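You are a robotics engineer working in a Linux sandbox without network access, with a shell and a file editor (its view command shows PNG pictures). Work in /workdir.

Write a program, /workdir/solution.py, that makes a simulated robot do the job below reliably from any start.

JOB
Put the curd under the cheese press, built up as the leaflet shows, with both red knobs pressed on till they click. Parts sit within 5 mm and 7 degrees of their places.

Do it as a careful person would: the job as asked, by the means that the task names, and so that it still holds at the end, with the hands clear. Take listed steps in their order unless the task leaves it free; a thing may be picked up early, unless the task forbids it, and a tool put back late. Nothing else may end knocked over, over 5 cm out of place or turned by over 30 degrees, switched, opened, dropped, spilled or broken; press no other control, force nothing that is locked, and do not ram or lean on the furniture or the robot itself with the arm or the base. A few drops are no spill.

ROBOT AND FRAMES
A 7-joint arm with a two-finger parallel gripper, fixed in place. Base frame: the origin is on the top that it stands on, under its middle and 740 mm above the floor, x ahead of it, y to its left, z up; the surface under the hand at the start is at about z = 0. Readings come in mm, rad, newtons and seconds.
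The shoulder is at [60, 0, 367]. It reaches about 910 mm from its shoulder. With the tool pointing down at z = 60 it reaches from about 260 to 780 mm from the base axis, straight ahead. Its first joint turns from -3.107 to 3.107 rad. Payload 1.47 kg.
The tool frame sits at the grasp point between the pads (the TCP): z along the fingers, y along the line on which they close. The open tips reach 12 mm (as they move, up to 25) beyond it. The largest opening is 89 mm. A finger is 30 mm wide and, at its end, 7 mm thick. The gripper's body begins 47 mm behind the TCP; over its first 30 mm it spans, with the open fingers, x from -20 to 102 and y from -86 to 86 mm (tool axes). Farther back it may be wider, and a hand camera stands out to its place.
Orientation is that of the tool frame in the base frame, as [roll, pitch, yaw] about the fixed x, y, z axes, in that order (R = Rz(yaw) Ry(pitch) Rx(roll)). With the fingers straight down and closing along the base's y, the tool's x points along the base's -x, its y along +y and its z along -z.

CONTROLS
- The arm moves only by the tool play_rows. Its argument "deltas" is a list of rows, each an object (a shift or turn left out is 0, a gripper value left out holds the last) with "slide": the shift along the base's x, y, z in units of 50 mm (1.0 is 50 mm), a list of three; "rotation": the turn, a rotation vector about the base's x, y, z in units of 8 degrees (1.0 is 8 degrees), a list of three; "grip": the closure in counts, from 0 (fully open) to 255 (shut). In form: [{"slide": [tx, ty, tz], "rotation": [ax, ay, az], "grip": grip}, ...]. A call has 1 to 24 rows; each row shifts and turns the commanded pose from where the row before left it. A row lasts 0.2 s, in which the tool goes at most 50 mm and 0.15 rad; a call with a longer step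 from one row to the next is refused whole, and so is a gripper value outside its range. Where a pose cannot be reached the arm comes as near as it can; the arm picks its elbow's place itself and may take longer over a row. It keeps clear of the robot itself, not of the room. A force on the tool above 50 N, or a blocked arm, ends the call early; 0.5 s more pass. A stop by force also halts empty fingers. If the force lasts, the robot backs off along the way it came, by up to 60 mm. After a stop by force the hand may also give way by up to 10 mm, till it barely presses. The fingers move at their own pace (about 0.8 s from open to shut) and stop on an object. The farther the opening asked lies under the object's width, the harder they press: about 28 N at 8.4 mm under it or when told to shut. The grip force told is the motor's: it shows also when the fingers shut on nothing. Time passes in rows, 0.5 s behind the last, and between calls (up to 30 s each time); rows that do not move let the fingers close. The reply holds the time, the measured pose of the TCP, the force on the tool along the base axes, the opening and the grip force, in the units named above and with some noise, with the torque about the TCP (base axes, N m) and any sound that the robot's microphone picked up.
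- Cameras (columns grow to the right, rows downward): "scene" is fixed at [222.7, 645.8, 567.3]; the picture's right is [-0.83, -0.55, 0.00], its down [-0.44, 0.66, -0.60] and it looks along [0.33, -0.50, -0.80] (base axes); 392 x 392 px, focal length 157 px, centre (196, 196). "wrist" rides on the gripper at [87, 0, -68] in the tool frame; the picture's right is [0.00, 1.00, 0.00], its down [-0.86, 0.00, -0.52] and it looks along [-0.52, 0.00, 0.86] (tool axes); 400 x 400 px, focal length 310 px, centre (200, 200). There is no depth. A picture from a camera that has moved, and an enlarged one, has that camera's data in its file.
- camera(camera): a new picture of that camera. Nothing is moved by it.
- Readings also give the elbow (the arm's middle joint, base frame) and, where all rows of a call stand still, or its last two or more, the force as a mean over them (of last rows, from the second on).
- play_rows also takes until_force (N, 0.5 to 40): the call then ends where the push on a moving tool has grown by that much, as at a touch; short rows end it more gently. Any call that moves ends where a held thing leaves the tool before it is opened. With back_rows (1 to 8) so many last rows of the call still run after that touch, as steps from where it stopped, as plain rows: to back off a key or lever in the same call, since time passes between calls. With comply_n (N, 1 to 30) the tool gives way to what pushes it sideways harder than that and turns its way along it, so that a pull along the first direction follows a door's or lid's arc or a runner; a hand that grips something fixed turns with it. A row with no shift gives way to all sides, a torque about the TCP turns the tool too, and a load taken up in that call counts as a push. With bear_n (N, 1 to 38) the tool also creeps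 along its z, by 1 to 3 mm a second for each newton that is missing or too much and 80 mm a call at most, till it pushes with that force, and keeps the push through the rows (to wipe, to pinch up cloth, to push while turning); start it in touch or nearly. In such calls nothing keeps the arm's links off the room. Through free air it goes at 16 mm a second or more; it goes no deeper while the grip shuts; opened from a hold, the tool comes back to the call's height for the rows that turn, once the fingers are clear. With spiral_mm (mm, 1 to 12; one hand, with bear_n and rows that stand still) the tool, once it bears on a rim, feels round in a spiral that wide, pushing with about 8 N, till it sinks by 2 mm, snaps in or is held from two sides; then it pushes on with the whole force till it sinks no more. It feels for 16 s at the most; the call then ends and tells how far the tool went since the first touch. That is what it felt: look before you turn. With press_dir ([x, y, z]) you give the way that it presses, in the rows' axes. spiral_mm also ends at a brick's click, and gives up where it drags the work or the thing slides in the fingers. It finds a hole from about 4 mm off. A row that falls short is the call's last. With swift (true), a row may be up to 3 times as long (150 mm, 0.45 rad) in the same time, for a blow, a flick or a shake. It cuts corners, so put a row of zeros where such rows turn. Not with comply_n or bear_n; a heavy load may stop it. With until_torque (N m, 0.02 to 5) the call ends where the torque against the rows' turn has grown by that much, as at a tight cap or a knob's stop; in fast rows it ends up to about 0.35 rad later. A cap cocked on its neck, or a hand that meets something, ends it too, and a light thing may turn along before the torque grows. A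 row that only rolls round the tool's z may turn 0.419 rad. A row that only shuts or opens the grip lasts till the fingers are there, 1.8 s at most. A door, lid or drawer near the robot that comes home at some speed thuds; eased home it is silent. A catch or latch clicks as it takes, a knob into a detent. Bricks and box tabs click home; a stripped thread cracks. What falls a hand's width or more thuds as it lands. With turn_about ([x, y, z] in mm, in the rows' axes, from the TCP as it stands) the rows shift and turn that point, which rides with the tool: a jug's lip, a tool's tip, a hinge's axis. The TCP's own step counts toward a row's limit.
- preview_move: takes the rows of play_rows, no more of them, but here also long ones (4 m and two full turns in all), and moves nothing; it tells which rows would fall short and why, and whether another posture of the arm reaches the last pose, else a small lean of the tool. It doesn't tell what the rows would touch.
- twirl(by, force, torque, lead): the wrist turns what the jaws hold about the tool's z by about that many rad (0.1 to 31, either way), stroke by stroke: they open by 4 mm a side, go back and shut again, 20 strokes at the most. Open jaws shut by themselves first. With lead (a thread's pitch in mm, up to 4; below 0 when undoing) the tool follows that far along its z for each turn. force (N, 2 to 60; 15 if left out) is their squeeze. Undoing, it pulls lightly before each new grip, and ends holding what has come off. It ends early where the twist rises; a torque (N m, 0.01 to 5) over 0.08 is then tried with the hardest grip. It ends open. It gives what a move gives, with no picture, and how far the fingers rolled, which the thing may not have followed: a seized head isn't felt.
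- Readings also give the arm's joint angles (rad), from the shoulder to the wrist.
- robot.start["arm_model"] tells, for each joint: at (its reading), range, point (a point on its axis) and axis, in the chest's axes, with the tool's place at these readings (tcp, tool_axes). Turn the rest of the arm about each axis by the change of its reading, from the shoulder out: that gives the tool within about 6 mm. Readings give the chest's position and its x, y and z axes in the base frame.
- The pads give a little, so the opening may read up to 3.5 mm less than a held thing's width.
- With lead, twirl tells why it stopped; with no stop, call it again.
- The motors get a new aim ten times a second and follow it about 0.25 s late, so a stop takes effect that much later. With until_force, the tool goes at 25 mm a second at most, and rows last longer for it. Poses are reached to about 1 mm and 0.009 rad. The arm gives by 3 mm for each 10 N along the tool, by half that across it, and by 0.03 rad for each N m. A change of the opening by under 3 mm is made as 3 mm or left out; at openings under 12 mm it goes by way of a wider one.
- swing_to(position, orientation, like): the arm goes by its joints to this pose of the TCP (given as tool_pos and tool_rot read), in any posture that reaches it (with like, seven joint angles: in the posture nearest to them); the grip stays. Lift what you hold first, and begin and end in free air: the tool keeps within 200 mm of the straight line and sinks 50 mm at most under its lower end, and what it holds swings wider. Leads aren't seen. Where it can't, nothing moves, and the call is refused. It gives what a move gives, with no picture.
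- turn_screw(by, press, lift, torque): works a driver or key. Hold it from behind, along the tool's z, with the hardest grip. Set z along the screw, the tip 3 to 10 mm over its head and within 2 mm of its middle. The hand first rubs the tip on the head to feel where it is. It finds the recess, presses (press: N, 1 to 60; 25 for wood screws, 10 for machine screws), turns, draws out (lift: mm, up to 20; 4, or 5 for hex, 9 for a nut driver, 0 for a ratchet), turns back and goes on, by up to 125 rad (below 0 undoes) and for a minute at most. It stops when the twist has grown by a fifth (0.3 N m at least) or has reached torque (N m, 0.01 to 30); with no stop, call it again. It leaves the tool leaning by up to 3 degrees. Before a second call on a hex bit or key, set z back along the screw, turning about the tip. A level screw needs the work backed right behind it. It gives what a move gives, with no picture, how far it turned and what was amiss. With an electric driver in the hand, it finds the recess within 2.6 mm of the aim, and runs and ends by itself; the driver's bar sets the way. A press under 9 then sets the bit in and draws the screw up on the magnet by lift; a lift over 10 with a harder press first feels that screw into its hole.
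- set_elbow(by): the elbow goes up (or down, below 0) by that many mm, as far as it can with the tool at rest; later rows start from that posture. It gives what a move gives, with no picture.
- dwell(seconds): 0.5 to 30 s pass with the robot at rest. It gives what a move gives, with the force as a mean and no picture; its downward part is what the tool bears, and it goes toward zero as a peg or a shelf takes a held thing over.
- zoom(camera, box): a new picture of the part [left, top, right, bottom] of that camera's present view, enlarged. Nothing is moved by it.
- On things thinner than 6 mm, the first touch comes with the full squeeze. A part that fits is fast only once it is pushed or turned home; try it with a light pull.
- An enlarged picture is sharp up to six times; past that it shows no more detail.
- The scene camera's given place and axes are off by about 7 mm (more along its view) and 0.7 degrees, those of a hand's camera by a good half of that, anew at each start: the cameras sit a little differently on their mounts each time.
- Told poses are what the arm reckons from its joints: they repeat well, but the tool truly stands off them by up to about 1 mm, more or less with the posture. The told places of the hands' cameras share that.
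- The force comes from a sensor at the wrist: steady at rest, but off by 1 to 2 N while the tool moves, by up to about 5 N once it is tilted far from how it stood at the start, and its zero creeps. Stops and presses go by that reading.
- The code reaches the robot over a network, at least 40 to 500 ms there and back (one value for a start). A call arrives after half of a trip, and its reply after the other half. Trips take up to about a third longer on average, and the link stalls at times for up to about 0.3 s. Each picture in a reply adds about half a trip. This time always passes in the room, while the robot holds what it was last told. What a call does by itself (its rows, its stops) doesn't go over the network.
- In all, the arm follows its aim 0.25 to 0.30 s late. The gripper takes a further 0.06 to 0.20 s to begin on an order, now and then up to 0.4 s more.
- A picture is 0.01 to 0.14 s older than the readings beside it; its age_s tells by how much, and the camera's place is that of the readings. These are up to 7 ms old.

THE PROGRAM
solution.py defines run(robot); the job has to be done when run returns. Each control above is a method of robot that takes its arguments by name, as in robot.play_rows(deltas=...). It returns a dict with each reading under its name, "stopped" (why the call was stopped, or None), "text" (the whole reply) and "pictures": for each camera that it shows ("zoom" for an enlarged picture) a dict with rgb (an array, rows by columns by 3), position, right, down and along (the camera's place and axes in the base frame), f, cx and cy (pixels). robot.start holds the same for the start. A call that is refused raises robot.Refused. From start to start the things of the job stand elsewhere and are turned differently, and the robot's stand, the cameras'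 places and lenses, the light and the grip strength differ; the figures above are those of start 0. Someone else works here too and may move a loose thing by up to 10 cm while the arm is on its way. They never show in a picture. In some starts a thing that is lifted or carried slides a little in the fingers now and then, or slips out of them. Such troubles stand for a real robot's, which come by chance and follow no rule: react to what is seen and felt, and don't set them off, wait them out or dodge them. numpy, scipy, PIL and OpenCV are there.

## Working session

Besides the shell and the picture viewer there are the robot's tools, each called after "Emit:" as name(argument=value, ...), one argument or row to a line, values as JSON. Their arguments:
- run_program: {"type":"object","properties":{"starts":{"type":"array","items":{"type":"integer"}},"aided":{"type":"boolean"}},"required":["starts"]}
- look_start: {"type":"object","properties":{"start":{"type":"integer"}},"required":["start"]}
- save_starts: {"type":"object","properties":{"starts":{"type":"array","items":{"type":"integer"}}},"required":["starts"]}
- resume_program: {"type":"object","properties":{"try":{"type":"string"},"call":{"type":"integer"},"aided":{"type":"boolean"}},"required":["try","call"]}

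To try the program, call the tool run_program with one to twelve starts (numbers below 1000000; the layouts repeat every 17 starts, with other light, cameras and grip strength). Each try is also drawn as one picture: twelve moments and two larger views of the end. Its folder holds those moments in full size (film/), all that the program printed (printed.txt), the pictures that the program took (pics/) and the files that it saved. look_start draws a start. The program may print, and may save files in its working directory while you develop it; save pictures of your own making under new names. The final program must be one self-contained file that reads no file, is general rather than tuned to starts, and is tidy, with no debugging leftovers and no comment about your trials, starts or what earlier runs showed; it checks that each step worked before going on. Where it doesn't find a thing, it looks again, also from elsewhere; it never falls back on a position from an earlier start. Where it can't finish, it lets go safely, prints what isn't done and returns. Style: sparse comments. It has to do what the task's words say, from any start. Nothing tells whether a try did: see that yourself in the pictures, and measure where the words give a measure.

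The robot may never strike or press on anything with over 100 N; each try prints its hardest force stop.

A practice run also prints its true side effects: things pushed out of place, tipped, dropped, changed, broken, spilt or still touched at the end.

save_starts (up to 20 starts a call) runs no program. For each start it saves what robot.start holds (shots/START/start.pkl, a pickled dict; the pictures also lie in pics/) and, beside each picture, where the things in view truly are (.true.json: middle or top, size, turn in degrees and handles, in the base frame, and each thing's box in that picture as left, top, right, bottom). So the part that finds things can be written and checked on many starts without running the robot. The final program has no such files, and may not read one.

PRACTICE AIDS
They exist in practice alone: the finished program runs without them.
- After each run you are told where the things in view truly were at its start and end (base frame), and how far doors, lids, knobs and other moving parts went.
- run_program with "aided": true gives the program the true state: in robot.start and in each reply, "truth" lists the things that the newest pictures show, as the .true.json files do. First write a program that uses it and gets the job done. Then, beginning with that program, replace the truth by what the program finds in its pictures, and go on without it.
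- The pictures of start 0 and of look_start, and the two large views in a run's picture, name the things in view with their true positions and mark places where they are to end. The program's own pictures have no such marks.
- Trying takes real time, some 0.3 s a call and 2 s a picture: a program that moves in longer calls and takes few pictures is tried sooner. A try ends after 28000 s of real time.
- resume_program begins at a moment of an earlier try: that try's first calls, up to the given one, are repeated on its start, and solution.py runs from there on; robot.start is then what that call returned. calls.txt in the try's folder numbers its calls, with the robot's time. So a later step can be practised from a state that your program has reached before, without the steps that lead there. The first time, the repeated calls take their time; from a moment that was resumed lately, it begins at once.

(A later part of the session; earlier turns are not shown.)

```bash
cd /workdir/dev; wc -l *.py; cat build.sh; cat a_geo.py b_kit.py
```

```text
   226 a_geo.py
    24 armfit.py
    74 b_kit.py
   256 c_arm.py
   182 d_vis.py
   148 e_find.py
   223 f_plan.py
   189 g_bench.py
   299 h_job.py
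    17 kin0.py
  1615 lib.py
  1597 lib_core.py
     4 mkstate.py
    26 p1.py
    48 p_collect.py
    40 probe_head.py
    16 rp.py
     6 rp2.py
     8 st.py
     1 state_lit.py
     9 t7.py
     7 t_board.py
    18 t_cal.py
    12 t_cal2.py
    22 t_col.py
    19 t_dims.py
    21 t_find.py
    13 t_h.py
     8 t_h2.py
    17 t_h3.py
     8 t_h4.py
    22 t_held.py
    26 t_held2.py
    15 t_knob.py
    16 t_leaf.py
    26 t_plan.py
    33 t_plan2.py
    27 t_prof.py
    34 t_prof2.py
    20 t_why.py
    22 truth.py
    18 truthworld.py
    22 viz.py
    84 z_dev.py
    12 z_press.py
  5530 total
#!/bin/bash
cd /workdir
cat dev/a_geo.py dev/b_kit.py dev/c_arm.py dev/d_vis.py $(ls dev/e_*.py dev/f_*.py dev/g_*.py dev/h_*.py 2>/dev/null) > dev/lib_core.py
cat dev/lib_core.py dev/truthworld.py > dev/lib.py
if [ -n "$1" ]; then cat dev/lib.py "$@" > solution.py; else cat dev/lib_core.py > solution.py; fi
"""Builds the cheese press as its leaflet shows. Lengths are in mm, angles in rad, forces in N."""
import itertools

import cv2
import numpy as np
from scipy.spatial.transform import Rotation

UP = np.array([0.0, 0.0, 1.0])
EYE = np.eye(3)
SHOULDER = np.array([60.0, 0.0, 367.0])


class Trouble(Exception):
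    """A step did not work out."""


# ---------------------------------------------------------------- geometry

def vec(*values):
    return np.array(values, float)


def unit(v):
    return v / np.maximum(np.linalg.norm(v, axis=-1, keepdims=True), 1e-9)


def wrap(angle):
    return (angle + np.pi) % (2 * np.pi) - np.pi


def turn(rotvec):
    return Rotation.from_rotvec(rotvec).as_matrix()


def turn_between(start, end):
    return Rotation.from_matrix(end @ start.T).as_rotvec()


def spin(angle):
    return turn(np.multiply.outer(angle, UP))


def leaning_to(axis):
    """The shortest rotation that takes the vertical to this axis."""
    hinge = np.cross(UP, axis)
    sine = np.linalg.norm(hinge)
    return turn((hinge / sine if sine > 1e-9 else EYE[0]) * np.arctan2(sine, axis[2]))


def hand_turn(yaw, pitch=0.0):
    """Fingers down with the camera towards yaw; a positive pitch raises the camera's side."""
    return spin(yaw) @ turn(np.multiply.outer(pitch, -EYE[1])) @ np.diag([1.0, -1.0, -1.0])


def circle(r, z, count=10):
    angles = np.arange(count) * 2 * np.pi / count
    return np.c_[r * np.cos(angles), r * np.sin(angles), np.full(count, z)]


def bearing(point):
    return np.arctan2(point[..., 1] - SHOULDER[1], point[..., 0] - SHOULDER[0])


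def radius(point):
    return np.hypot(point[..., 0] - SHOULDER[0], point[..., 1] - SHOULDER[1])


class Pose:
    def __init__(self, p=(0, 0, 0), R=EYE):
        self.p, self.R = np.array(p, float), np.array(R, float)

    def __matmul__(self, other):
        return Pose(self.at(other.p), self.R @ other.R)

    def at(self, local):
        return np.asarray(local, float) @ self.R.T + self.p

    def local(self, point):
        return (point - self.p) @ self.R

    def inverse(self):
        return Pose(-self.p @ self.R, self.R.T)

    def shifted(self, by):
        return Pose(self.p + by, self.R)

    def raised(self, by):
        return self.shifted(UP * by)

    @property
    def axis(self):
        return self.R[:, 2]

    @property
    def tilt(self):
        return np.arccos(np.clip(self.R[2, 2], -1, 1))

    @property
    def yaw(self):
        return np.arctan2(self.R[1, 0], self.R[0, 0])


class Box:
    def __init__(self, low, high, R=EYE):
        self.R = R
        self.middle, self.half = (vec(*low) + high) / 2, (vec(*high) - low) / 2

    def distance(self, points):
        q = np.abs(points @ self.R - self.middle) - self.half
        return np.linalg.norm(np.maximum(q, 0), axis=-1) + np.minimum(q.max(-1), 0)

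    def blocks(self, starts, rays):
        o, d = starts @ self.R - self.middle, rays @ self.R + 1e-9
        a, b = (-self.half + 0.2 - o) / d, (self.half - 0.2 - o) / d
        return np.minimum(np.maximum(a, b).min(1), 1) > np.maximum(np.minimum(a, b).max(1), 0)

    def skin(self, step=14):
        axes = [np.linspace(-h, h, int(2 * h / step) + 2) for h in self.half]
        grid = np.array(list(itertools.product(*axes)))
        return (grid[(np.abs(grid) > self.half - 0.01).sum(1) >= 2] + self.middle) @ self.R.T

    def edges(self):
        corners = np.array(list(itertools.product((-1, 1), repeat=3)))
        return [tuple(self.R @ (self.middle + self.half * c) for c in (a, b))
                for a, b in itertools.combinations(corners, 2) if (a != b).sum() == 1]


class Tube:
    def __init__(self, outer, z0, z1, inner=0.0, x=0.0, y=0.0):
        self.outer, self.inner = outer, inner
        self.middle, self.half = vec(x, y, (z0 + z1) / 2), (z1 - z0) / 2

    def distance(self, points):
        o = points - self.middle
        r = np.hypot(o[..., 0], o[..., 1])
        across = np.maximum(r - self.outer, self.inner - r) if self.inner else r - self.outer
        along = np.abs(o[..., 2]) - self.half
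        return np.hypot(np.maximum(across, 0), np.maximum(along, 0)) + np.minimum(np.maximum(across, along), 0)

    def blocks(self, starts, rays):
        o, d = starts - self.middle, rays + 1e-9
        t0, t1 = (-self.half + 0.2 - o[:, 2]) / d[:, 2], (self.half - 0.2 - o[:, 2]) / d[:, 2]
        a, b, c = (d[:, :2] ** 2).sum(1), (o[:, :2] * d[:, :2]).sum(1), (o[:, :2] ** 2).sum(1)

        def chord(r):
            root = np.sqrt(np.maximum(b * b - a * (c - r * r), 0))
            return (-b - root) / a, (-b + root) / a

        near, far = chord(self.outer - 0.2)
        near, far = np.maximum(np.maximum(np.minimum(t0, t1), 0), near), np.minimum(np.minimum(np.maximum(t0, t1), 1), far)
        if not self.inner:
            return far > near
        enters, leaves = chord(self.inner + 0.2)
        return (far > near) & ((near < enters) | (far > leaves))

    def skin(self, step=14):
        a = np.linspace(0, 2 * np.pi, int(2 * np.pi * self.outer / step) + 5)[1:]
        levels = np.linspace(-self.half, self.half, int(self.half / step) + 2)
        return np.array([(self.outer * np.cos(t), self.outer * np.sin(t), z) for t in a for z in levels]) + self.middle


class Shape:
    """Solids for clearance and hiding; rings (r, z, x, y), walls (r, z0, z1, x, y) and lines that show as edges.

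    The tint (log red and log blue against green, and their tolerances) is expected at the spots.
    Its edge points in one picture count as no more measurements than the trust."""

    def __init__(self, solids, rings=(), walls=(), lines=(), round_=True, step=4.0, tint=None, spots=None, trust=30):
        self.solids, self.round, self.step, self.tint, self.spots = solids, round_, step, tint, spots
        self.trust = trust
        self.walls = [tuple(w) + (0, 0) * (len(w) == 3) for w in walls]
        self.skin = np.vstack([s.skin() for s in solids])
        self.height = self.skin[:, 2].max()
        self.width = np.hypot(self.skin[:, 0], self.skin[:, 1]).max()
        self.middle = UP * self.height / 2
        self.reach = np.linalg.norm(self.skin - self.middle, axis=1).max()
        self.ends = self.skin[np.r_[self.skin.argmin(0), self.skin.argmax(0)]]
        points, tangents = [], []
        for ring in rings:
            r, z, x, y = tuple(ring) + (0, 0) * (len(ring) == 2)
            a = np.linspace(0, 2 * np.pi, max(20, int(2 * np.pi * r / step)), endpoint=False)
            points.append(np.c_[x + r * np.cos(a), y + r * np.sin(a), z + 0 * a])
            tangents.append(np.c_[-np.sin(a), np.cos(a), 0 * a])
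        for a, b in lines:
            a, b = vec(*a), vec(*b)
            count = max(2, int(np.linalg.norm(b - a) / step))
            points.append(a + np.outer((np.arange(count) + 0.5) / count, b - a))
            tangents.append(np.tile(unit(b - a), (count, 1)))
        self.points, self.tangents = np.vstack(points), np.vstack(tangents)

    def outline(self, eye):
        """Edge points and their directions for an eye at this place in the shape's frame."""
        points, tangents = [self.points], [self.tangents]
        for r, z0, z1, x, y in self.walls:
            gap = np.hypot(eye[0] - x, eye[1] - y)
            if gap > r + 1:
                count = max(2, int((z1 - z0) / self.step))
                z = z0 + (np.arange(count) + 0.5) / count * (z1 - z0)
                for side in (-1, 1):
                    a = np.arctan2(eye[1] - y, eye[0] - x) + side * np.arccos(r / gap)
                    points.append(np.c_[x + r * np.cos(a) + 0 * z, y + r * np.sin(a) + 0 * z, z])
                    tangents.append(np.tile(UP, (count, 1)))
        return np.vstack(points), np.vstack(tangents)


class Thing:
    def __init__(self, name, shape, pose=None):
        self.name, self.shape, self.pose = name, shape, pose

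    @property
    def middle(self):
        return self.pose.at(self.shape.middle)

    def moved_to(self, pose):
        return Thing(self.name, self.shape, pose)

    def distance(self, points):
        local = self.pose.local(points)
        return np.min([s.distance(local) for s in self.shape.solids], axis=0)

    def hides(self, points, eye):
        local = self.pose.local(points)
        rays = self.pose.local(eye) - local
        return np.any([s.blocks(local, rays) for s in self.shape.solids], axis=0)


# ---------------------------------------------------------------- the kit

BOARD_TOP, BASE_HEIGHT, ROD_SPAN = 14.0, 45.0, 95.0
GREY, BROWN, WOOD = (0.09, -0.14, 0.11, 0.13), (0.32, -0.28, 0.18, 0.19), (0.25, -0.41, 0.18, 0.18)


def weight_shape(r, height):
    rings = [(r, 0), (r, height), (7.25, 0), (5.75, 1.5), (5.75, height - 1.5), (7.25, height)]
    return Shape([Tube(r, 0, height, 7.25), Tube(8, 1.5, height - 1.5, 5.75)], rings, [(r, 0, height)], step=3,
                 tint=GREY, spots=circle(r / 2 + 4, height - 1))


def bar_shape(length, width, height, hole, tint, solids=(), rings=(), walls=()):
    slab = Box((-length / 2, -width / 2, 0), (length / 2, width / 2, height))
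    holes = [(hole, z, x, 0) for x in (-ROD_SPAN, ROD_SPAN) for z in (0, height)]
    spots = np.array([(x, y * width, height - 1) for x in (-70, -45, -20, 20, 45, 70) for y in (-0.25, 0.25)])
    return Shape([slab, *solids], holes + list(rings), walls, slab.edges(), round_=False, tint=tint, spots=spots)


def rack_shape():
    slats = [Box((-half, y - 2.5, 0), (half, y + 2.5, 14)) for y, half in ((-30, 35), (0, 47), (30, 35))]
    lines = [(a, b) for s in slats for a, b in s.edges() if a[2] == b[2] > 0 and a[1] == b[1]]
    return Shape([Tube(51.5, 0, 24.5, 47), Tube(51.5, 24, 26, 48.5), *slats],
                 [(51.5, 0), (51.5, 26), (48.5, 26), (47, 24.5), (47, 0)], [(51.5, 0, 26)], lines, round_=False,
                 tint=(-0.3, -0.38, 0.25, 0.25), spots=circle(49.3, 24, 14))


def board_shape():
    slab = Box((-390, -220, 0), (390, 100, BOARD_TOP))
    return Shape([slab], lines=[(a, b) for a, b in slab.edges() if a[2] == b[2] > 0], round_=False, step=12)


def holders_shape():
    sockets = [Tube(13, 0, 34, 9, x, 65) for x in (-205, 205)]
    rests = [Box((x - 5, -212, 0), (x + 5, -168, 30)) for x in (90, 210)]
    rests += [Box((303, y - 5, 0), (367, y + 5, 30)) for y in (-100, 20)]
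    return Shape(sockets + rests, [(13, 34, x, 65) for x in (-205, 205)], round_=False)


def leaflet_shape():
    sheet = Box((-210, -3.5, 5), (210, 3.5, 302), turn(vec(-0.524, 0, 0)))
    spots = np.array([(x, -4, z) for x in np.linspace(-195, 195, 8) for z in (20, 100, 180)]) @ sheet.R.T
    return Shape([sheet, Box((-170, 85, 0), (170, 195, 130)), Box((-210, 0, 0), (210, 195, 4))],
                 lines=[(a, b) for a, b in sheet.edges() if (a @ sheet.R)[1] < 0 and (b @ sheet.R)[1] < 0],
                 round_=False, step=10, tint=(0.08, -0.16, 0.12, 0.14), spots=spots)


def stand_shape():
    plate = Box((-145, -130, 76), (142, 225, 102))
    return Shape([plate, Tube(115, 0, 80), Tube(66, 100, 367, 0, 60, 0), Tube(45, 100, 1000, 0, -105, 175)],
                 lines=plate.edges(), round_=False, step=50)


PEGS = [(x, y) for x in (-43.5, 43.5) for y in (-43.5, 43.5)]
BOARD, HOLDERS, LEAFLET, RACK, STAND = board_shape(), holders_shape(), leaflet_shape(), rack_shape(), stand_shape()
BASE = bar_shape(240, 150, BASE_HEIGHT, 8.5, WOOD, [Tube(4, 45, 55, 0, x, y) for x, y in PEGS],
                 [(r, z, x, y) for x, y in PEGS for r, z in ((4, 45), (2, 55))])
DISH = Shape([Tube(55.6, 1, 19, 53.4), Tube(55, 18, 20, 54), Tube(54, 0, 4)],
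             [(55, 1), (55.6, 19.3), (53.3, 19.6)], [(55.8, 3, 19)], tint=GREY, spots=circle(38, 4), trust=6)
HOOP = Shape([Tube(45, 0, 73.5, 40.75), Tube(45, 73, 75, 42.25), Tube(45, 0, 45)],
             [(45, 0), (45, 75), (42.25, 75), (40.75, 73.5), (40.75, 45)], [(45, 0, 75)],
             tint=(0.08, -0.22, 0.12, 0.22), spots=circle(30, 50))
FOLLOWER = Shape([Tube(39.5, 0, 12), Tube(18, 12, 58), Tube(17, 57, 59)],
                 [(39.5, 1), (39.5, 12), (18, 12), (18, 58), (17, 59)], [(39.5, 1, 12), (18, 12, 58)],
                 tint=BROWN, spots=np.vstack([circle(31, 11), circle(10, 57, 4)]))
ROD = Shape([Tube(8, 0, 230), Tube(5, 230, 255.5), Tube(3.5, 255, 257)],
            [(8, 1.5), (8, 230), (6.5, 231.5), (5, 255.5), (3.5, 257)], [(8, 2, 230), (5, 232, 255)], step=3)
PRESS_BAR = bar_shape(236, 48, 16, 8.75, WOOD, [Tube(5, 16, 74.5), Tube(3, 74, 76)], [(5, 74.5), (3, 76)], [(5, 16, 74)])
TIE_BAR = bar_shape(220, 28, 14, 5.6, BROWN)
LARGE, MEDIUM, SMALL = weight_shape(29, 22), weight_shape(24, 18), weight_shape(19, 16)
KNOB = Shape([Tube(13, 0, 16), Tube(11, 15, 18), Tube(9, 17, 20)], [(13, 0), (13, 16), (9, 20), (7, 0)],
             [(13, 0, 16)], step=2, tint=(0.9, -0.22, 0.5, 0.25), spots=circle(8, 10, 6))
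```

```bash
cd /workdir/dev; cat c_arm.py
```

```text
# ---------------------------------------------------------------- the arm's own shape

FULL_OPEN = 88.8
UPPER_ARM, FOREARM = np.hypot(52.5, 293), np.hypot(77.5, 342.5)
WRIST_BEHIND, WRIST_ASIDE = 246.8, 76.0
CAMERA_MOUNT = Pose((86.1, -0.15, -68.8), np.array([[0, 1, 0], [-0.8557, 0, -0.5174], [-0.5174, 0, 0.8557]]).T)


def tip_reach(opening):
    return float(np.interp(opening, [0, 30, 44, 58, 72, 89], [25, 25, 23.8, 21.8, 18.5, 12.3]))


def grip_counts(opening):
    return int(round(np.interp(opening, [0, 10, 19, 30, 72, FULL_OPEN], [255, 226, 200, 170, 50, 0])))


def finger_boxes(opening):
    y, tip = opening / 2, tip_reach(opening)
    return [Box((-16, min(s * y, s * (y + thick)), tip - 60), (16, max(s * y, s * (y + thick)), end))
            for s in (-1, 1) for thick, end in ((8, tip + 1), (15, tip - 15))]


def hand_spheres(opening, closing_to=None):
    """Rows of x, y, z and radius in the tool frame; the radii include a margin."""
    y, tip = opening / 2, tip_reach(closing_to or opening)
    rows = [(88, 0, -72, 25), (70, 0, -98, 14), (52, 0, -118, 14), (-42, 0, -95, 23), (-42, 0, -125, 23),
            (0, 0, -66, 23), (0, 0, -100, 34), (0, 0, -190, 60)]
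    for s in (-1, 1):
        rows += [(x, s * (y + b), tip, 1) for x in (-14, 0, 14) for b in (0.5, 6.5)]
        rows += [(x, s * (y + 3.5), tip - z, 4.5) for x in (-11, 0, 11) for z in (6, 14)]
        rows += [(x, s * (y + 7), tip - z, 9) for x in (-8, 8) for z in (25, 37)]
        rows += [(0, s * (y + 12), tip - 50, 15), (0, s * (y + 29), tip - 68, 14), (0, s * (y + 33), tip - 85, 14)]
        rows += [(x, s * 41, -56, 13) for x in (-11, 11)]
        rows += [(0, s * 30, -70, 26), (0, s * 26, -100, 34), (0, s * 20, -135, 42)]
    return np.array(rows, float)


def arm_posture(P, R):
    """For tool poses, with the elbow up: the spare reach, the last joint's angle and spheres round the links."""
    def dot(a, b):
        return (a * b).sum(-1)

    def angle(a, b, about):
        return np.arctan2(dot(np.cross(a, b), about), dot(a, b))

    z = R[:, None, :, 2]
    foot = P[:, None] - WRIST_BEHIND * z
    x0 = unit(np.cross(np.cross(UP, foot - SHOULDER), z))

    def solve(swing):
        x6 = x0 * np.cos(swing)[..., None] + np.cross(z, x0) * np.sin(swing)[..., None]
        wrist = foot + WRIST_ASIDE * x6
        span = np.linalg.norm(wrist - SHOULDER, axis=-1)
        out = unit((wrist - SHOULDER) * [1, 1, 0])
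        lean = np.arctan2(radius(wrist), wrist[..., 2] - SHOULDER[2])
        up = lean - np.arccos(np.clip((UPPER_ARM ** 2 + span ** 2 - FOREARM ** 2) / (2 * UPPER_ARM * span), -1, 1))
        fore = lean + np.arccos(np.clip((FOREARM ** 2 + span ** 2 - UPPER_ARM ** 2) / (2 * FOREARM * span), -1, 1))
        fore = fore + np.arctan2(77.5, 342.5)
        elbow = SHOULDER + UPPER_ARM * (out * np.sin(up)[..., None] + UP * np.cos(up)[..., None])
        z5 = out * np.sin(fore)[..., None] + UP * np.cos(fore)[..., None]
        return x6, np.cross(z, x6), z5, np.cross(UP, out), wrist, elbow, span, up

    swings = np.linspace(-1.35, 1.35, 28)
    _, y6, z5, *_ = solve(np.tile(swings, (len(P), 1)))
    miss = dot(y6, z5)
    cost = np.abs(swings[:-1] + 0.05) + 9 * (miss[:, :-1] * miss[:, 1:] > 0)
    i, k = np.arange(len(P)), cost.argmin(1)
    share = np.clip(miss[i, k] / (miss[i, k] - miss[i, k + 1] + 1e-12), 0, 1)
    x6, y6, z5, side, wrist, elbow, span, up = (a[:, 0] for a in solve((swings[k] + 0.1 * share)[:, None]))
    z = z[:, 0]
    bend, twist = angle(z5, z, y6), angle(-x6, R[:, :, 0], z)
    spare = np.min([UPPER_ARM + FOREARM - span, (span - 185) / 2, (up + 0.7) * 100, radius(wrist) - 110,
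                    (2.88 - np.abs(twist)) * 100, (bend + 1.43) * 100], axis=0)
    spare[cost[i, k] > 5] = -99
    centres = [foot[:, 0], wrist, elbow, elbow - 50 * side, (elbow + SHOULDER) / 2]
    centres += [wrist - d * z5 - e * y6 for d, e in ((0, 50), (60, 52), (115, 25), (175, 0), (240, 0))]
    return spare, twist, np.stack(centres, 1), vec(54, 56, 72, 68, 70, 55, 50, 56, 56, 62)


def clearance(P, R, spheres, things, load=None, posture=None, least_spare=3.0):
    """The least gap for each tool pose, or -99 out of reach. A load is a set of points in the tool frame."""
    spare, _, links, link_radii = posture or arm_posture(P, R)
    if load is not None:
        spheres = np.vstack([spheres, np.c_[load, np.zeros(len(load))]])
    points = np.concatenate([np.einsum('nij,mj->nmi', R, spheres[:, :3]) + P[:, None], links], 1)
    radii = np.broadcast_to(np.r_[spheres[:, 3], link_radii], points.shape[:2])
    gaps = np.minimum(points[..., 2] - radii, 40)
    for thing in things:
        near = np.linalg.norm(points - thing.middle, axis=-1) - radii - thing.shape.reach < gaps
        if near.any():
            gaps[near] = np.minimum(gaps[near], thing.distance(points[near]) - radii[near])
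    return np.where(spare > least_spare, gaps.min(1), -99)


def stack(poses):
    return np.array([a.p for a in poses]), np.array([a.R for a in poses])


def eased(length, turning, pace=1.0):
    """Shares of a leg at which its rows end: slow at both ends."""
    rows = max(length / 42, turning / 0.125) / pace
    steps = np.ones(int(np.ceil(rows + min(2.4, 2 * rows))) or 1)
    for i, share in enumerate((0.25, 0.6)[:(len(steps) - 1) // 2]):
        steps[i] = steps[-1 - i] = share
    return np.cumsum(steps) / steps.sum()


def straight(start, end, pace=1.0):
    shift, rotvec = end.p - start.p, turn_between(start.R, end.R)
    return [Pose(start.p + s * shift, turn(s * rotvec) @ start.R)
            for s in eased(np.linalg.norm(shift), np.linalg.norm(rotvec), pace)]


def arm_coordinates(pose):
    """Radius, bearing and height, then yaw, pitch and roll against the arm's plane."""
    R = spin(-bearing(pose.p)) @ pose.R @ np.diag([1.0, -1.0, -1.0])
    roll, pitch, yaw = Rotation.from_matrix(R).as_euler('yxz')[[1, 0, 2]]
    return vec(radius(pose.p), bearing(pose.p), pose.p[2], yaw, pitch, roll)


def from_arm_coordinates(rows):
    r, heading, z, yaw, pitch, roll = rows.T
    R = spin(heading) @ Rotation.from_euler('yxz', np.c_[pitch, roll, yaw]).as_matrix() @ np.diag([1.0, -1.0, -1.0])
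    return np.c_[SHOULDER[0] + r * np.cos(heading), SHOULDER[1] + r * np.sin(heading), z], R


def sweep(start, end, pace=1.0):
    """A leg that goes round the shoulder, so that the last joint stays within its range."""
    a, b = arm_coordinates(start), arm_coordinates(end)
    P, R = from_arm_coordinates(a + np.outer(np.linspace(0, 1, 13), b - a))
    length = 12 * np.linalg.norm(np.diff(P, axis=0), axis=1).max()
    turning = 12 * max(np.linalg.norm(turn_between(u, v)) for u, v in zip(R, R[1:]))
    return [Pose(*pair) for pair in zip(*from_arm_coordinates(a + np.outer(eased(length, turning, pace), b - a)))]


def lifted(pose, height):
    """The pose raised to this height, or as far towards it as the arm reaches with ease."""
    poses = [pose.raised(d) for d in np.linspace(0, max(0, height - pose.p[2]), 12)]
    spare = arm_posture(*stack(poses))[0]
    good = spare > min(11, spare[0] - 1)
    return poses[-1 if good.all() else max(0, good.argmin() - 1)]


def routes(start, end, pace):
    """Ways from start to end: direct, over the top, and round by places in between."""
    yield sweep(start, end, pace)
    low = max(start.p[2], end.p[2])
    heights = [low] + [z for z in (100, 140, 190, 250, 310, 350, 390, 430, 480, 540, 600) if z > low + 15]
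    dice = np.random.default_rng(0)
    plans = [(z, z, None) for z in heights] + [(z, z, (inner, z)) for inner in (540, 430) for z in heights]
    plans += [(*dice.uniform(0, 400, 2), (dice.uniform(380, 640), dice.uniform(150, 560))) for _ in range(120)]
    for rise, fall, middle in plans:
        stops = [lifted(start, rise), lifted(end, fall)]
        if middle:
            rows = np.array([arm_coordinates(stop) for stop in stops])
            rows[:, 0], rows[:, 2], rows[:, 4:] = np.clip(rows[:, 0], 380, middle[0]), middle[1], rows[:, 4:] * 0.4
            stops[1:1] = [Pose(*pair) for pair in zip(*from_arm_coordinates(rows))]
        legs = [sweep(a, b, pace) for a, b in zip(stops, stops[1:])]
        yield sum(legs, straight(start, stops[0], pace)) + straight(stops[-1], end, pace)


def find_route(start, end, spheres, things, load=None, pace=1.0):
    """The first route with a good margin, else the one with the best margin."""
    least_spare = min(3, arm_posture(*stack([start, end]))[0].min() - 2)
    ends = clearance(*stack([start, end]), spheres, things, load, least_spare=least_spare)
    best, best_gap = None, -3
    for route in routes(start, end, pace):
        P, R = stack([start] + route)
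        P, R = np.vstack([P[1:], (P[1:] + P[:-1]) / 2]), np.vstack([R[1:], R[1:]])
        wanted = np.full(len(P), 18.0)
        for pose, gap in zip((start, end), ends):
            wanted = np.minimum(wanted, gap - 1 + 0.25 * np.hypot(*(P - pose.p)[:, :2].T)
                                + 25 * np.linalg.norm(R - pose.R, axis=(1, 2)))
        gaps = clearance(P, R, spheres, things, load, least_spare=least_spare)
        if (gaps >= wanted).all():
            return route
        if gaps[gaps < wanted].min() > max(best_gap, 3):
            best, best_gap = route, gaps[gaps < wanted].min()
    if best is None:
        raise Trouble('no free way for the arm')
    return best


# ---------------------------------------------------------------- moving the arm

FELL_SHORT = 'the arm fell short of its aim'


class Arm:
    def __init__(self, robot):
        self.robot, self.clicks = robot, 0
        self.note(robot.start)
        self.aim = self.pose
        self.opening = self.width

    def note(self, reply):
        self.reply = reply
        self.pose = Pose(reply['tool_pos'], Rotation.from_euler('xyz', reply['tool_rot']).as_matrix())
        self.width, self.force = reply['width'], vec(*reply['contact_force'])
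        self.clicks += any(sound in str(reply.get('heard')) for sound in ('snap', 'click'))
        return reply

    def follow(self, poses, **options):
        """Runs through these poses; tells why it stopped, if it did."""
        for first in range(0, len(poses), 24):
            batch = [self.aim] + poses[first:first + 24]
            rows = [{'slide': ((b.p - a.p) / 50).tolist(), 'rotation': (np.degrees(turn_between(a.R, b.R)) / 8).tolist()}
                    for a, b in zip(batch, batch[1:])]
            stopped = self.note(self.robot.play_rows(deltas=rows, **options))['stopped']
            astray = (np.linalg.norm(self.pose.p - batch[-1].p) / 6
                      + np.linalg.norm(turn_between(self.pose.R, batch[-1].R)) / 0.06)
            if astray > 1 + np.linalg.norm(self.force) / 4 and 'bear_n' not in options:
                stopped = stopped or FELL_SHORT
            self.aim = self.pose if stopped else batch[-1]
            if stopped:
                return stopped
        return None

    def grip(self, opening):
        self.opening = opening
        self.note(self.robot.play_rows(deltas=[{'grip': grip_counts(opening)}]))

    def raise_elbow(self):
        for _ in range(3):
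            elbow = vec(*self.reply['elbow'])
            if np.linalg.norm(arm_posture(*stack([self.pose]))[2][0, 2] - elbow) < 45:
                break
            if np.linalg.norm(self.note(self.robot.set_elbow(by=80))['elbow'] - elbow) < 20:
                break

    def shift(self, by, pace=1.0):
        return self.follow(straight(self.aim, self.aim.shifted(by), pace))

    def feel(self, direction, legs, force):
        """Goes this way in legs, pairs of a length and a step, until the push grows by the force."""
        steps = np.concatenate([np.full(int(np.ceil(length / step)), length / np.ceil(length / step))
                                for length, step in legs if length > 0])
        return self.follow([self.aim.shifted(direction * d) for d in np.cumsum(steps)], until_force=force)

    def feel_round(self):
        """Feels for the hole in a spiral and pushes down into it."""
        self.follow([self.aim] * 2, bear_n=9, spiral_mm=4, press_dir=[0, 0, -1])
        self.aim = self.pose

    def steer(self, point, target, within=0.45):
        """Brings a point that rides with the tool to the target, making up for the arm's sag and slack."""
        for _ in range(3):
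            miss = target - self.pose.at(point)
            if np.linalg.norm(miss * [1, 1, 0.4]) < within:
                break
            stopped = self.shift(miss * 0.85)
            if stopped:
                return stopped
        return None
```

```bash
cd /workdir/dev; cat d_vis.py e_find.py
```

```text
# ---------------------------------------------------------------- pictures

LEVEL, LEANING = (30, 30, 1.5, 0.002, 0.002, 0.3), (20, 20, 2, 0.3, 0.3, 0.3)


class View:
    """A picture with its camera. The mount is the camera's measured offset from its told place."""

    def __init__(self, picture, mount=None, opening=None):
        axes = np.c_[picture['right'], picture['down'], picture['along']]
        self.told = Pose(picture['position'], Rotation.from_matrix(axes).as_matrix())
        self.camera = self.told @ mount if mount else self.told
        self.tool = self.told @ CAMERA_MOUNT.inverse()
        self.f, self.centre = picture['f'], vec(picture['cx'], picture['cy']) - 0.5
        self.size = picture['rgb'].shape[0]
        self.colour = cv2.GaussianBlur(np.log(picture['rgb'].astype(np.float32) + 20), (0, 0), 0.9)
        self.gx, self.gy = (cv2.Sobel(self.colour, -1, *order, scale=0.125) for order in ((1, 0), (0, 1)))
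        self.fingers = [] if opening is None else finger_boxes(opening)

    def project(self, points):
        local = self.camera.local(points)
        depth = np.maximum(local[..., 2], 1)
        return self.centre + self.f * local[..., :2] / depth[..., None], depth

    def shows(self, points, things=()):
        flat = points.reshape(-1, 3)
        uv, depth = self.project(flat)
        seen = (depth > 30) & (uv > 2).all(1) & (uv < self.size - 3).all(1)
        for box in self.fingers:
            local = self.tool.local(flat[seen])
            seen[seen] = ~box.blocks(local, self.tool.local(self.camera.p) - local)
        for thing in things:
            if seen.any():
                rays, to = unit(flat[seen] - self.camera.p), thing.middle - self.camera.p
                if (to @ to - (rays @ to) ** 2).min() < thing.shape.reach ** 2:
                    seen[seen] = ~thing.hides(flat[seen], self.camera.p)
        return seen.reshape(points.shape[:-1])

    @staticmethod
    def sample(image, uv):
        flat = uv.reshape(-1, 2).astype(np.float32)
        grid = np.vstack([flat, np.zeros((-len(flat) % 512 + 512, 2), np.float32)]).reshape(-1, 512, 2)
        values = cv2.remap(image, grid, None, cv2.INTER_LINEAR, borderMode=cv2.BORDER_REPLICATE)
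        return values.reshape(-1, *image.shape[2:])[:len(flat)].reshape(uv.shape[:-1] + image.shape[2:])

    def tints(self, points):
        """Log red and log blue against green, and the brightness, at these points."""
        red, green, blue = np.moveaxis(self.sample(self.colour, self.project(points)[0]), -1, 0)
        return red - green, blue - green, green

    def normals(self, points, tangents):
        uv, depth = self.project(points)
        along = unit(self.project(points + tangents)[0] - uv)
        return uv, np.stack([-along[..., 1], along[..., 0]], -1), depth

    def contrast(self, uv, normals):
        """The change of colour along the normals, and how much like a clean edge that is, from 0 to 1."""
        gx, gy = self.sample(self.gx, uv), self.sample(self.gy, uv)
        across = ((gx * normals[..., :1] + gy * normals[..., 1:]) ** 2).sum(-1)
        total = (gx * gx + gy * gy).sum(-1) + 1e-9
        return np.sqrt(across), across / (across + 0.022 ** 2) * (across / total) ** 8

    def edge_field(self, blur):
        """The edges as vectors at twice their normals' angle, blurred by so many pixels."""
        xx, xy, yy = ((a * b).sum(-1) for a, b in ((self.gx, self.gx), (self.gx, self.gy), (self.gy, self.gy)))
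        field = np.dstack([xx - yy, 2 * xy]) / (xx + yy + 0.022 ** 2)[..., None]
        return cv2.GaussianBlur(field, (0, 0), blur) * max(1.0, blur / 2)

    def edges_near(self, uv, normals, spread):
        """Offsets in pixels of the edges along each normal, and their weights, which fall off with the spread."""
        stride = max(1.0, spread / 6)
        count = int(2.5 * spread / stride) + 2
        offsets = np.arange(-count, count + 1) * stride
        slope, quality = self.contrast(uv[:, None] + offsets[:, None] * normals[:, None], normals[:, None])
        before, here, after = slope[:, :-2], slope[:, 1:-1], slope[:, 2:]
        peaks = (here > before) & (here >= after)
        places = offsets[1:-1] + np.where(peaks, 0.5 * stride * (after - before) / (2 * here - before - after + 1e-9), 0)
        return places, peaks * quality[:, 1:-1] * np.exp(-0.5 * (places / spread) ** 2)


def visible_edges(thing, view, others):
    """The thing's edge points and directions, in its own frame, that this view shows."""
    points, tangents = thing.shape.outline(thing.pose.local(view.camera.p))
    seen = view.shows(thing.pose.at(points), [thing, *others])
    return points[seen], tangents[seen]


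def edge_pull(view, points, tangents, spread):
    """For each point: how far its edge is off in pixels, with what weight, and the pixels per mm of its shift."""
    uv, normals, depth = view.normals(points, tangents)
    spread = max(0.8, spread * view.f / np.median(depth))
    places, weights = view.edges_near(uv, normals, spread)
    total = weights.sum(1)
    miss = (weights * places).sum(1) / (total + 1e-9)
    gain = np.c_[normals * view.f, -((uv - view.centre) * normals).sum(1)] / depth[:, None] @ view.camera.R.T
    return miss, total / (total + 0.25) / spread ** 2, gain, weights.max(1)


def match(thing, views, others=()):
    """The share of the thing's visible edges that the pictures bear out."""
    hits = []
    for view in views:
        points, tangents = visible_edges(thing, view, others)
        if len(points):
            hits.extend(edge_pull(view, thing.pose.at(points), tangents @ thing.pose.R.T, 0.5)[3])
    return np.sum(hits) / (len(hits) + 4)


def fit(thing, views, others=(), spread=4.0, loose=LEVEL, axes=EYE, rounds=10, pivot=None):
    """Draws the thing's edges onto those of the pictures.

    Loose bounds the shifts of its pivot along the axes and its turns about them."""
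    frame, pivot = np.kron(np.eye(2), axes), thing.shape.middle if pivot is None else pivot
    stiffness, moved = frame * (4 / np.square(loose)) @ frame.T, np.zeros(6)
    for i, width in enumerate(np.r_[np.geomspace(spread, 0.4, rounds - 2), 0.4, 0.4]):
        if i % 3 == 0:
            outlines = [visible_edges(thing, view, others) for view in views]
        middle, normal, pull = thing.pose.at(pivot), stiffness, -stiffness @ moved
        for view, (points, tangents) in zip(views, outlines):
            if len(points):
                points = thing.pose.at(points)
                miss, weight, gain, _ = edge_pull(view, points, tangents @ thing.pose.R.T, width)
                weight *= min(1.0, thing.shape.trust / len(points))
                jacobian = np.c_[gain, np.cross(points - middle, gain)]
                normal = normal + jacobian.T * weight @ jacobian
                pull = pull + jacobian.T @ (weight * miss)
        step = 1.4 ** (i < rounds - 2) * np.linalg.solve(normal, pull)
        if thing.shape.round:
            step[3:] -= (step[3:] @ thing.pose.axis) * thing.pose.axis
        moved += step
        R = turn(step[3:]) @ thing.pose.R
        thing = thing.moved_to(Pose(middle + step[:3] - R @ pivot, R))
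    return thing


def find_board(views):
    """The board's rough place, from its blue in pictures laid flat. None if they don't show it."""
    cell, half = 6.0, 170
    axis = np.arange(-half, half + 1) * cell
    ground = np.stack(np.broadcast_arrays(axis[None], axis[:, None], BOARD_TOP), -1)
    evidence = np.zeros(ground.shape[:2], np.float32)
    for view in views:
        red, blue, _ = view.tints(ground)
        evidence += view.shows(ground) * (1.0 * (blue - red > 0.12) * (red < -0.05) - 1.0 * (blue - red < -0.4))
    evidence, best = np.clip(evidence, -1, 1), (0, None)
    patch = ground[half - 80:half + 81, half - 80:half + 81]
    for yaw in np.radians(np.arange(0, 360, 2)):
        x, y, _ = np.moveaxis(patch @ spin(yaw), -1, 0)
        outside = np.maximum(np.abs(x) - 390, np.abs(y + 60) - 160)
        pattern = np.where((np.abs(x) < 120) & (np.abs(y) < 75), -1, (outside < 0) - 0.5 * (np.abs(outside - 20) < 20))
        _, score, _, (i, j) = cv2.minMaxLoc(cv2.filter2D(evidence, -1, pattern.astype(np.float32)))
        if score > best[0]:
            best = score, Pose((axis[i], axis[j], 0), spin(yaw))
    return best[1] if best[0] > 2000 else None


def calibrate(views, base, others, mount, spread):
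    """Fits the wrist camera's mount and the base's place together, from pictures taken all round the base."""
    stiffness = np.diag(4 / np.square([30, 30, 1, 0.001, 0.001, 0.3, 6, 6, 6, 0.02, 0.02, 0.02]))
    moved = np.zeros(12)
    for width in np.r_[np.geomspace(spread, 0.4, 14), 0.4, 0.4]:
        normal, pull = stiffness.copy(), -stiffness @ moved
        for view in views:
            view.camera = view.told @ mount
            points, tangents = visible_edges(base, view, others)
            if len(points) > 20:
                points = base.pose.at(points)
                miss, weight, gain, _ = edge_pull(view, points, tangents @ base.pose.R.T, width)
                local = gain @ view.camera.R
                jacobian = np.c_[gain, np.cross(points - base.pose.p, gain), -local,
                                 -np.cross(view.camera.local(points), local)]
                normal += jacobian.T * weight @ jacobian
                pull += jacobian.T @ (weight * miss)
        step = np.linalg.solve(normal, pull)
        moved += step
        base = base.moved_to(Pose(base.pose.p + step[:3], turn(step[3:6]) @ base.pose.R))
        mount = mount @ Pose(step[6:9], turn(step[9:]))
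    for view in views:
        view.camera = view.told @ mount
    return base, mount


# ---------------------------------------------------------------- finding things

def tinted(shape, view, points):
    red, blue, _ = view.tints(points)
    return (np.abs(red - shape.tint[0]) < shape.tint[2]) & (np.abs(blue - shape.tint[1]) < shape.tint[3])


def likeness(thing, views, others):
    """How well the pictures bear out the thing's edges and colour, from 0 to 1."""
    score = match(thing, views, others)
    if thing.shape.tint:
        spots = thing.pose.at(thing.shape.spots)
        hits = np.concatenate([tinted(thing.shape, v, spots)[v.shows(spots, others)] for v in views])
        score *= min(1.0, 1.5 * (hits.sum() + 0.5) / (len(hits) + 1))
    return score


def attitudes(shape, board, tumbled):
    """The rotations in which a part may rest, each with whether it needs an edge to lean on."""
    def all_round(lean, end):
        return [spin(yaw) @ turn(lean * EYE[0]) for yaw in np.arange(0, end, min(0.4, 6 / shape.reach))]

    flat = [EYE] if shape.round else all_round(0, np.pi)
    if tumbled:
        flat += [R @ turn(np.pi * EYE[0]) for R in flat]
        flat += all_round({FOLLOWER: 1.98, PRESS_BAR: 1.85}.get(shape, np.pi / 2), 2 * np.pi)
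    result = [(R, False) for R in flat]
    if shape.width < 60 and shape is not ROD:
        most = np.arcsin(min(0.8, BOARD_TOP / shape.width))
        leans = [0.6 * most, most] if most > 0.4 else [0.85 * most]
        leans += [np.pi - 0.8] * (shape is KNOB)
        for lean, side in itertools.product(leans, range(8)):
            hinge = board.pose.R @ spin(side * np.pi / 4)[:, 0]
            result += [(turn(lean * hinge) @ R, True) for R in ([EYE] if shape.round else all_round(0, np.pi)[::2])]
    return result


def support(points, board, base):
    """The height of the table, the board or the base under these points."""
    height = np.zeros(points.shape[:-1])
    for thing in (board, base):
        slab = thing.shape.solids[0]
        over = (np.abs(thing.pose.local(points) - slab.middle) < slab.half)[..., :2].all(-1)
        height[over] = thing.pose.p[2] + 2 * slab.half[2]
    return height


def resting(shape, places, views, board, base, tumbled):
    """For each attitude, where the part's origin is when it rests with its middle over one of the places."""
    if shape.tint:
        spots = (places + UP * support(places, board, base)[:, None])[:, None] + shape.spots[::2]
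        places = places[sum((tinted(shape, view, spots) & view.shows(spots)).sum(1) for view in views) > 1]
    under = support(places, board, base)
    beside = np.max([support(places + step, board, base) for step in circle(shape.width, 0, 8)], axis=0) > under
    for R, leaning in attitudes(shape, board, tumbled):
        keep = beside if leaning else slice(None)
        origins = places[keep] - R @ shape.middle
        origins[:, 2] = under[keep] - (shape.skin @ R[2]).min()
        yield R, origins


def guesses(thing, views, others, options, count, alike, coloured=True):
    """The poses among the options, pairs of a rotation and origins, whose outlines stand out most."""
    shape, found, fields = thing.shape, [], {}
    for R, origins in options:
        if coloured and shape.tint and len(origins):
            spots = origins[:, None] + shape.spots[::2] @ R.T
            seen = [view.shows(spots) for view in views]
            hits = sum((tinted(shape, view, spots) & mask).sum(1) for view, mask in zip(views, seen))
            origins = origins[hits > 0.4 * np.sum(seen, axis=(0, 2)) + 1]
        if not len(origins):
            continue
        total, weight = np.zeros(len(origins)), np.zeros(len(origins))
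        for view in views:
            rows = np.flatnonzero(view.shows(origins[:, None] + shape.ends @ R.T).any(1))
            if len(rows):
                eye = (view.camera.p - origins[rows].mean(0)) @ R
                points, tangents = shape.outline(eye)
                chosen = np.flatnonzero(~thing.moved_to(Pose()).hides(points, eye))
                chosen = chosen[np.linspace(0, len(chosen) - 1, 56).astype(int)]
                outline = origins[rows, None] + points[chosen] @ R.T
                uv, n, depth = view.normals(outline, tangents[chosen] @ R.T)
                if view not in fields:
                    fields[view] = view.edge_field(min(8, max(1.0, 2 * view.f / np.median(depth))))
                field, seen = view.sample(fields[view], uv), view.shows(outline)
                agreement = field[..., 0] * (n[..., 0] ** 2 - n[..., 1] ** 2) + 2 * field[..., 1] * n[..., 0] * n[..., 1]
                total[rows] += (agreement * seen).sum(1)
                weight[rows] += seen.sum(1)
        scores = total / (weight + 30)
        for _ in range(4):
            best = scores.argmax()
            if scores[best] > 0.05:
                found.append((scores[best], thing.moved_to(Pose(origins[best], R))))
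            scores[np.linalg.norm(origins - origins[best], axis=1) < 25] = 0
    kept = []
    for _, guess in sorted(found, key=lambda pair: -pair[0]):
        skin = guess.pose.at(shape.skin)
        free = all((other.distance(skin) < -3).mean() < 0.1 and other.distance(guess.middle) > 0 for other in others)
        if free and sum(np.linalg.norm(guess.middle - k.middle) < 25 for k in kept) < alike:
            kept.append(guess)
        if len(kept) == count:
            break
    return kept


def search(thing, views, others, options, count=12, alike=4):
    """The best fit among the options, with its likeness."""
    best = 0.0, None
    for guess in guesses(thing, views, others, options, count, alike):
        near = [view for view in views if view.shows(guess.pose.at(thing.shape.skin)).mean() > 0.15]
        if near:
            level = abs(guess.pose.axis[2]) > 0.999
            guess = fit(guess, near, others, 3, LEVEL if level else LEANING, rounds=8)
            score = likeness(guess, near, others) * (1 if level else 0.93)
            best = max(best, (score, guess), key=lambda pair: pair[0])
    return best


def grid(frame, low, high, step=4.0):
    x, y = np.meshgrid(np.arange(low[0], high[0], step), np.arange(low[1], high[1], step))
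    return frame.at(np.c_[x.ravel(), y.ravel(), 0 * x.ravel()]) * [1, 1, 0]


def find_held(part, pinch, tool, views, others, sag=5.0):
    """The held part near where it was taken or, if that is clearly better, slid in the fingers; with its match."""
    hinge, pivot = tool.R[:, 1], part.pose.at(pinch)
    level = unit(np.cross(hinge, UP))
    axes = np.c_[level, hinge, np.cross(level, hinge)]
    swing = 0.012 if part.shape is ROD else 0.08

    def settle(guess, spread):
        found = fit(guess, views, others, spread, (1.6, 0.6, sag, 0.03, swing, 0.06), axes, pivot=pinch)
        away = np.linalg.norm((found.pose.at(pinch) - pivot) @ axes * [1, 1, 1.5 / sag])
        away += 2 / swing * np.linalg.norm(turn_between(part.pose.R, found.pose.R))
        return match(found, views, others) - 0.012 * away, found

    best = settle(part, 2.5)
    if best[0] < 0.62:
        places = pivot + np.array(list(itertools.product(range(-6, 7, 2), [0], np.arange(-8, 3) * 0.4 * sag))) @ axes.T
        yaws = [0] if part.shape.round else np.arange(-0.2, 0.21, 0.04)
        turns = [turn(pitch * hinge) @ turn(yaw * axes[:, 2]) @ part.pose.R
                 for pitch in np.arange(-8, 9) * swing / 2 for yaw in yaws]
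        for guess in guesses(part, views, [], [(R, places - R @ pinch) for R in turns], 10, 10, False):
            score, found = settle(guess, 1.5)
            best = max(best, (score - 0.03, found), key=lambda pair: pair[0])
    return best
```

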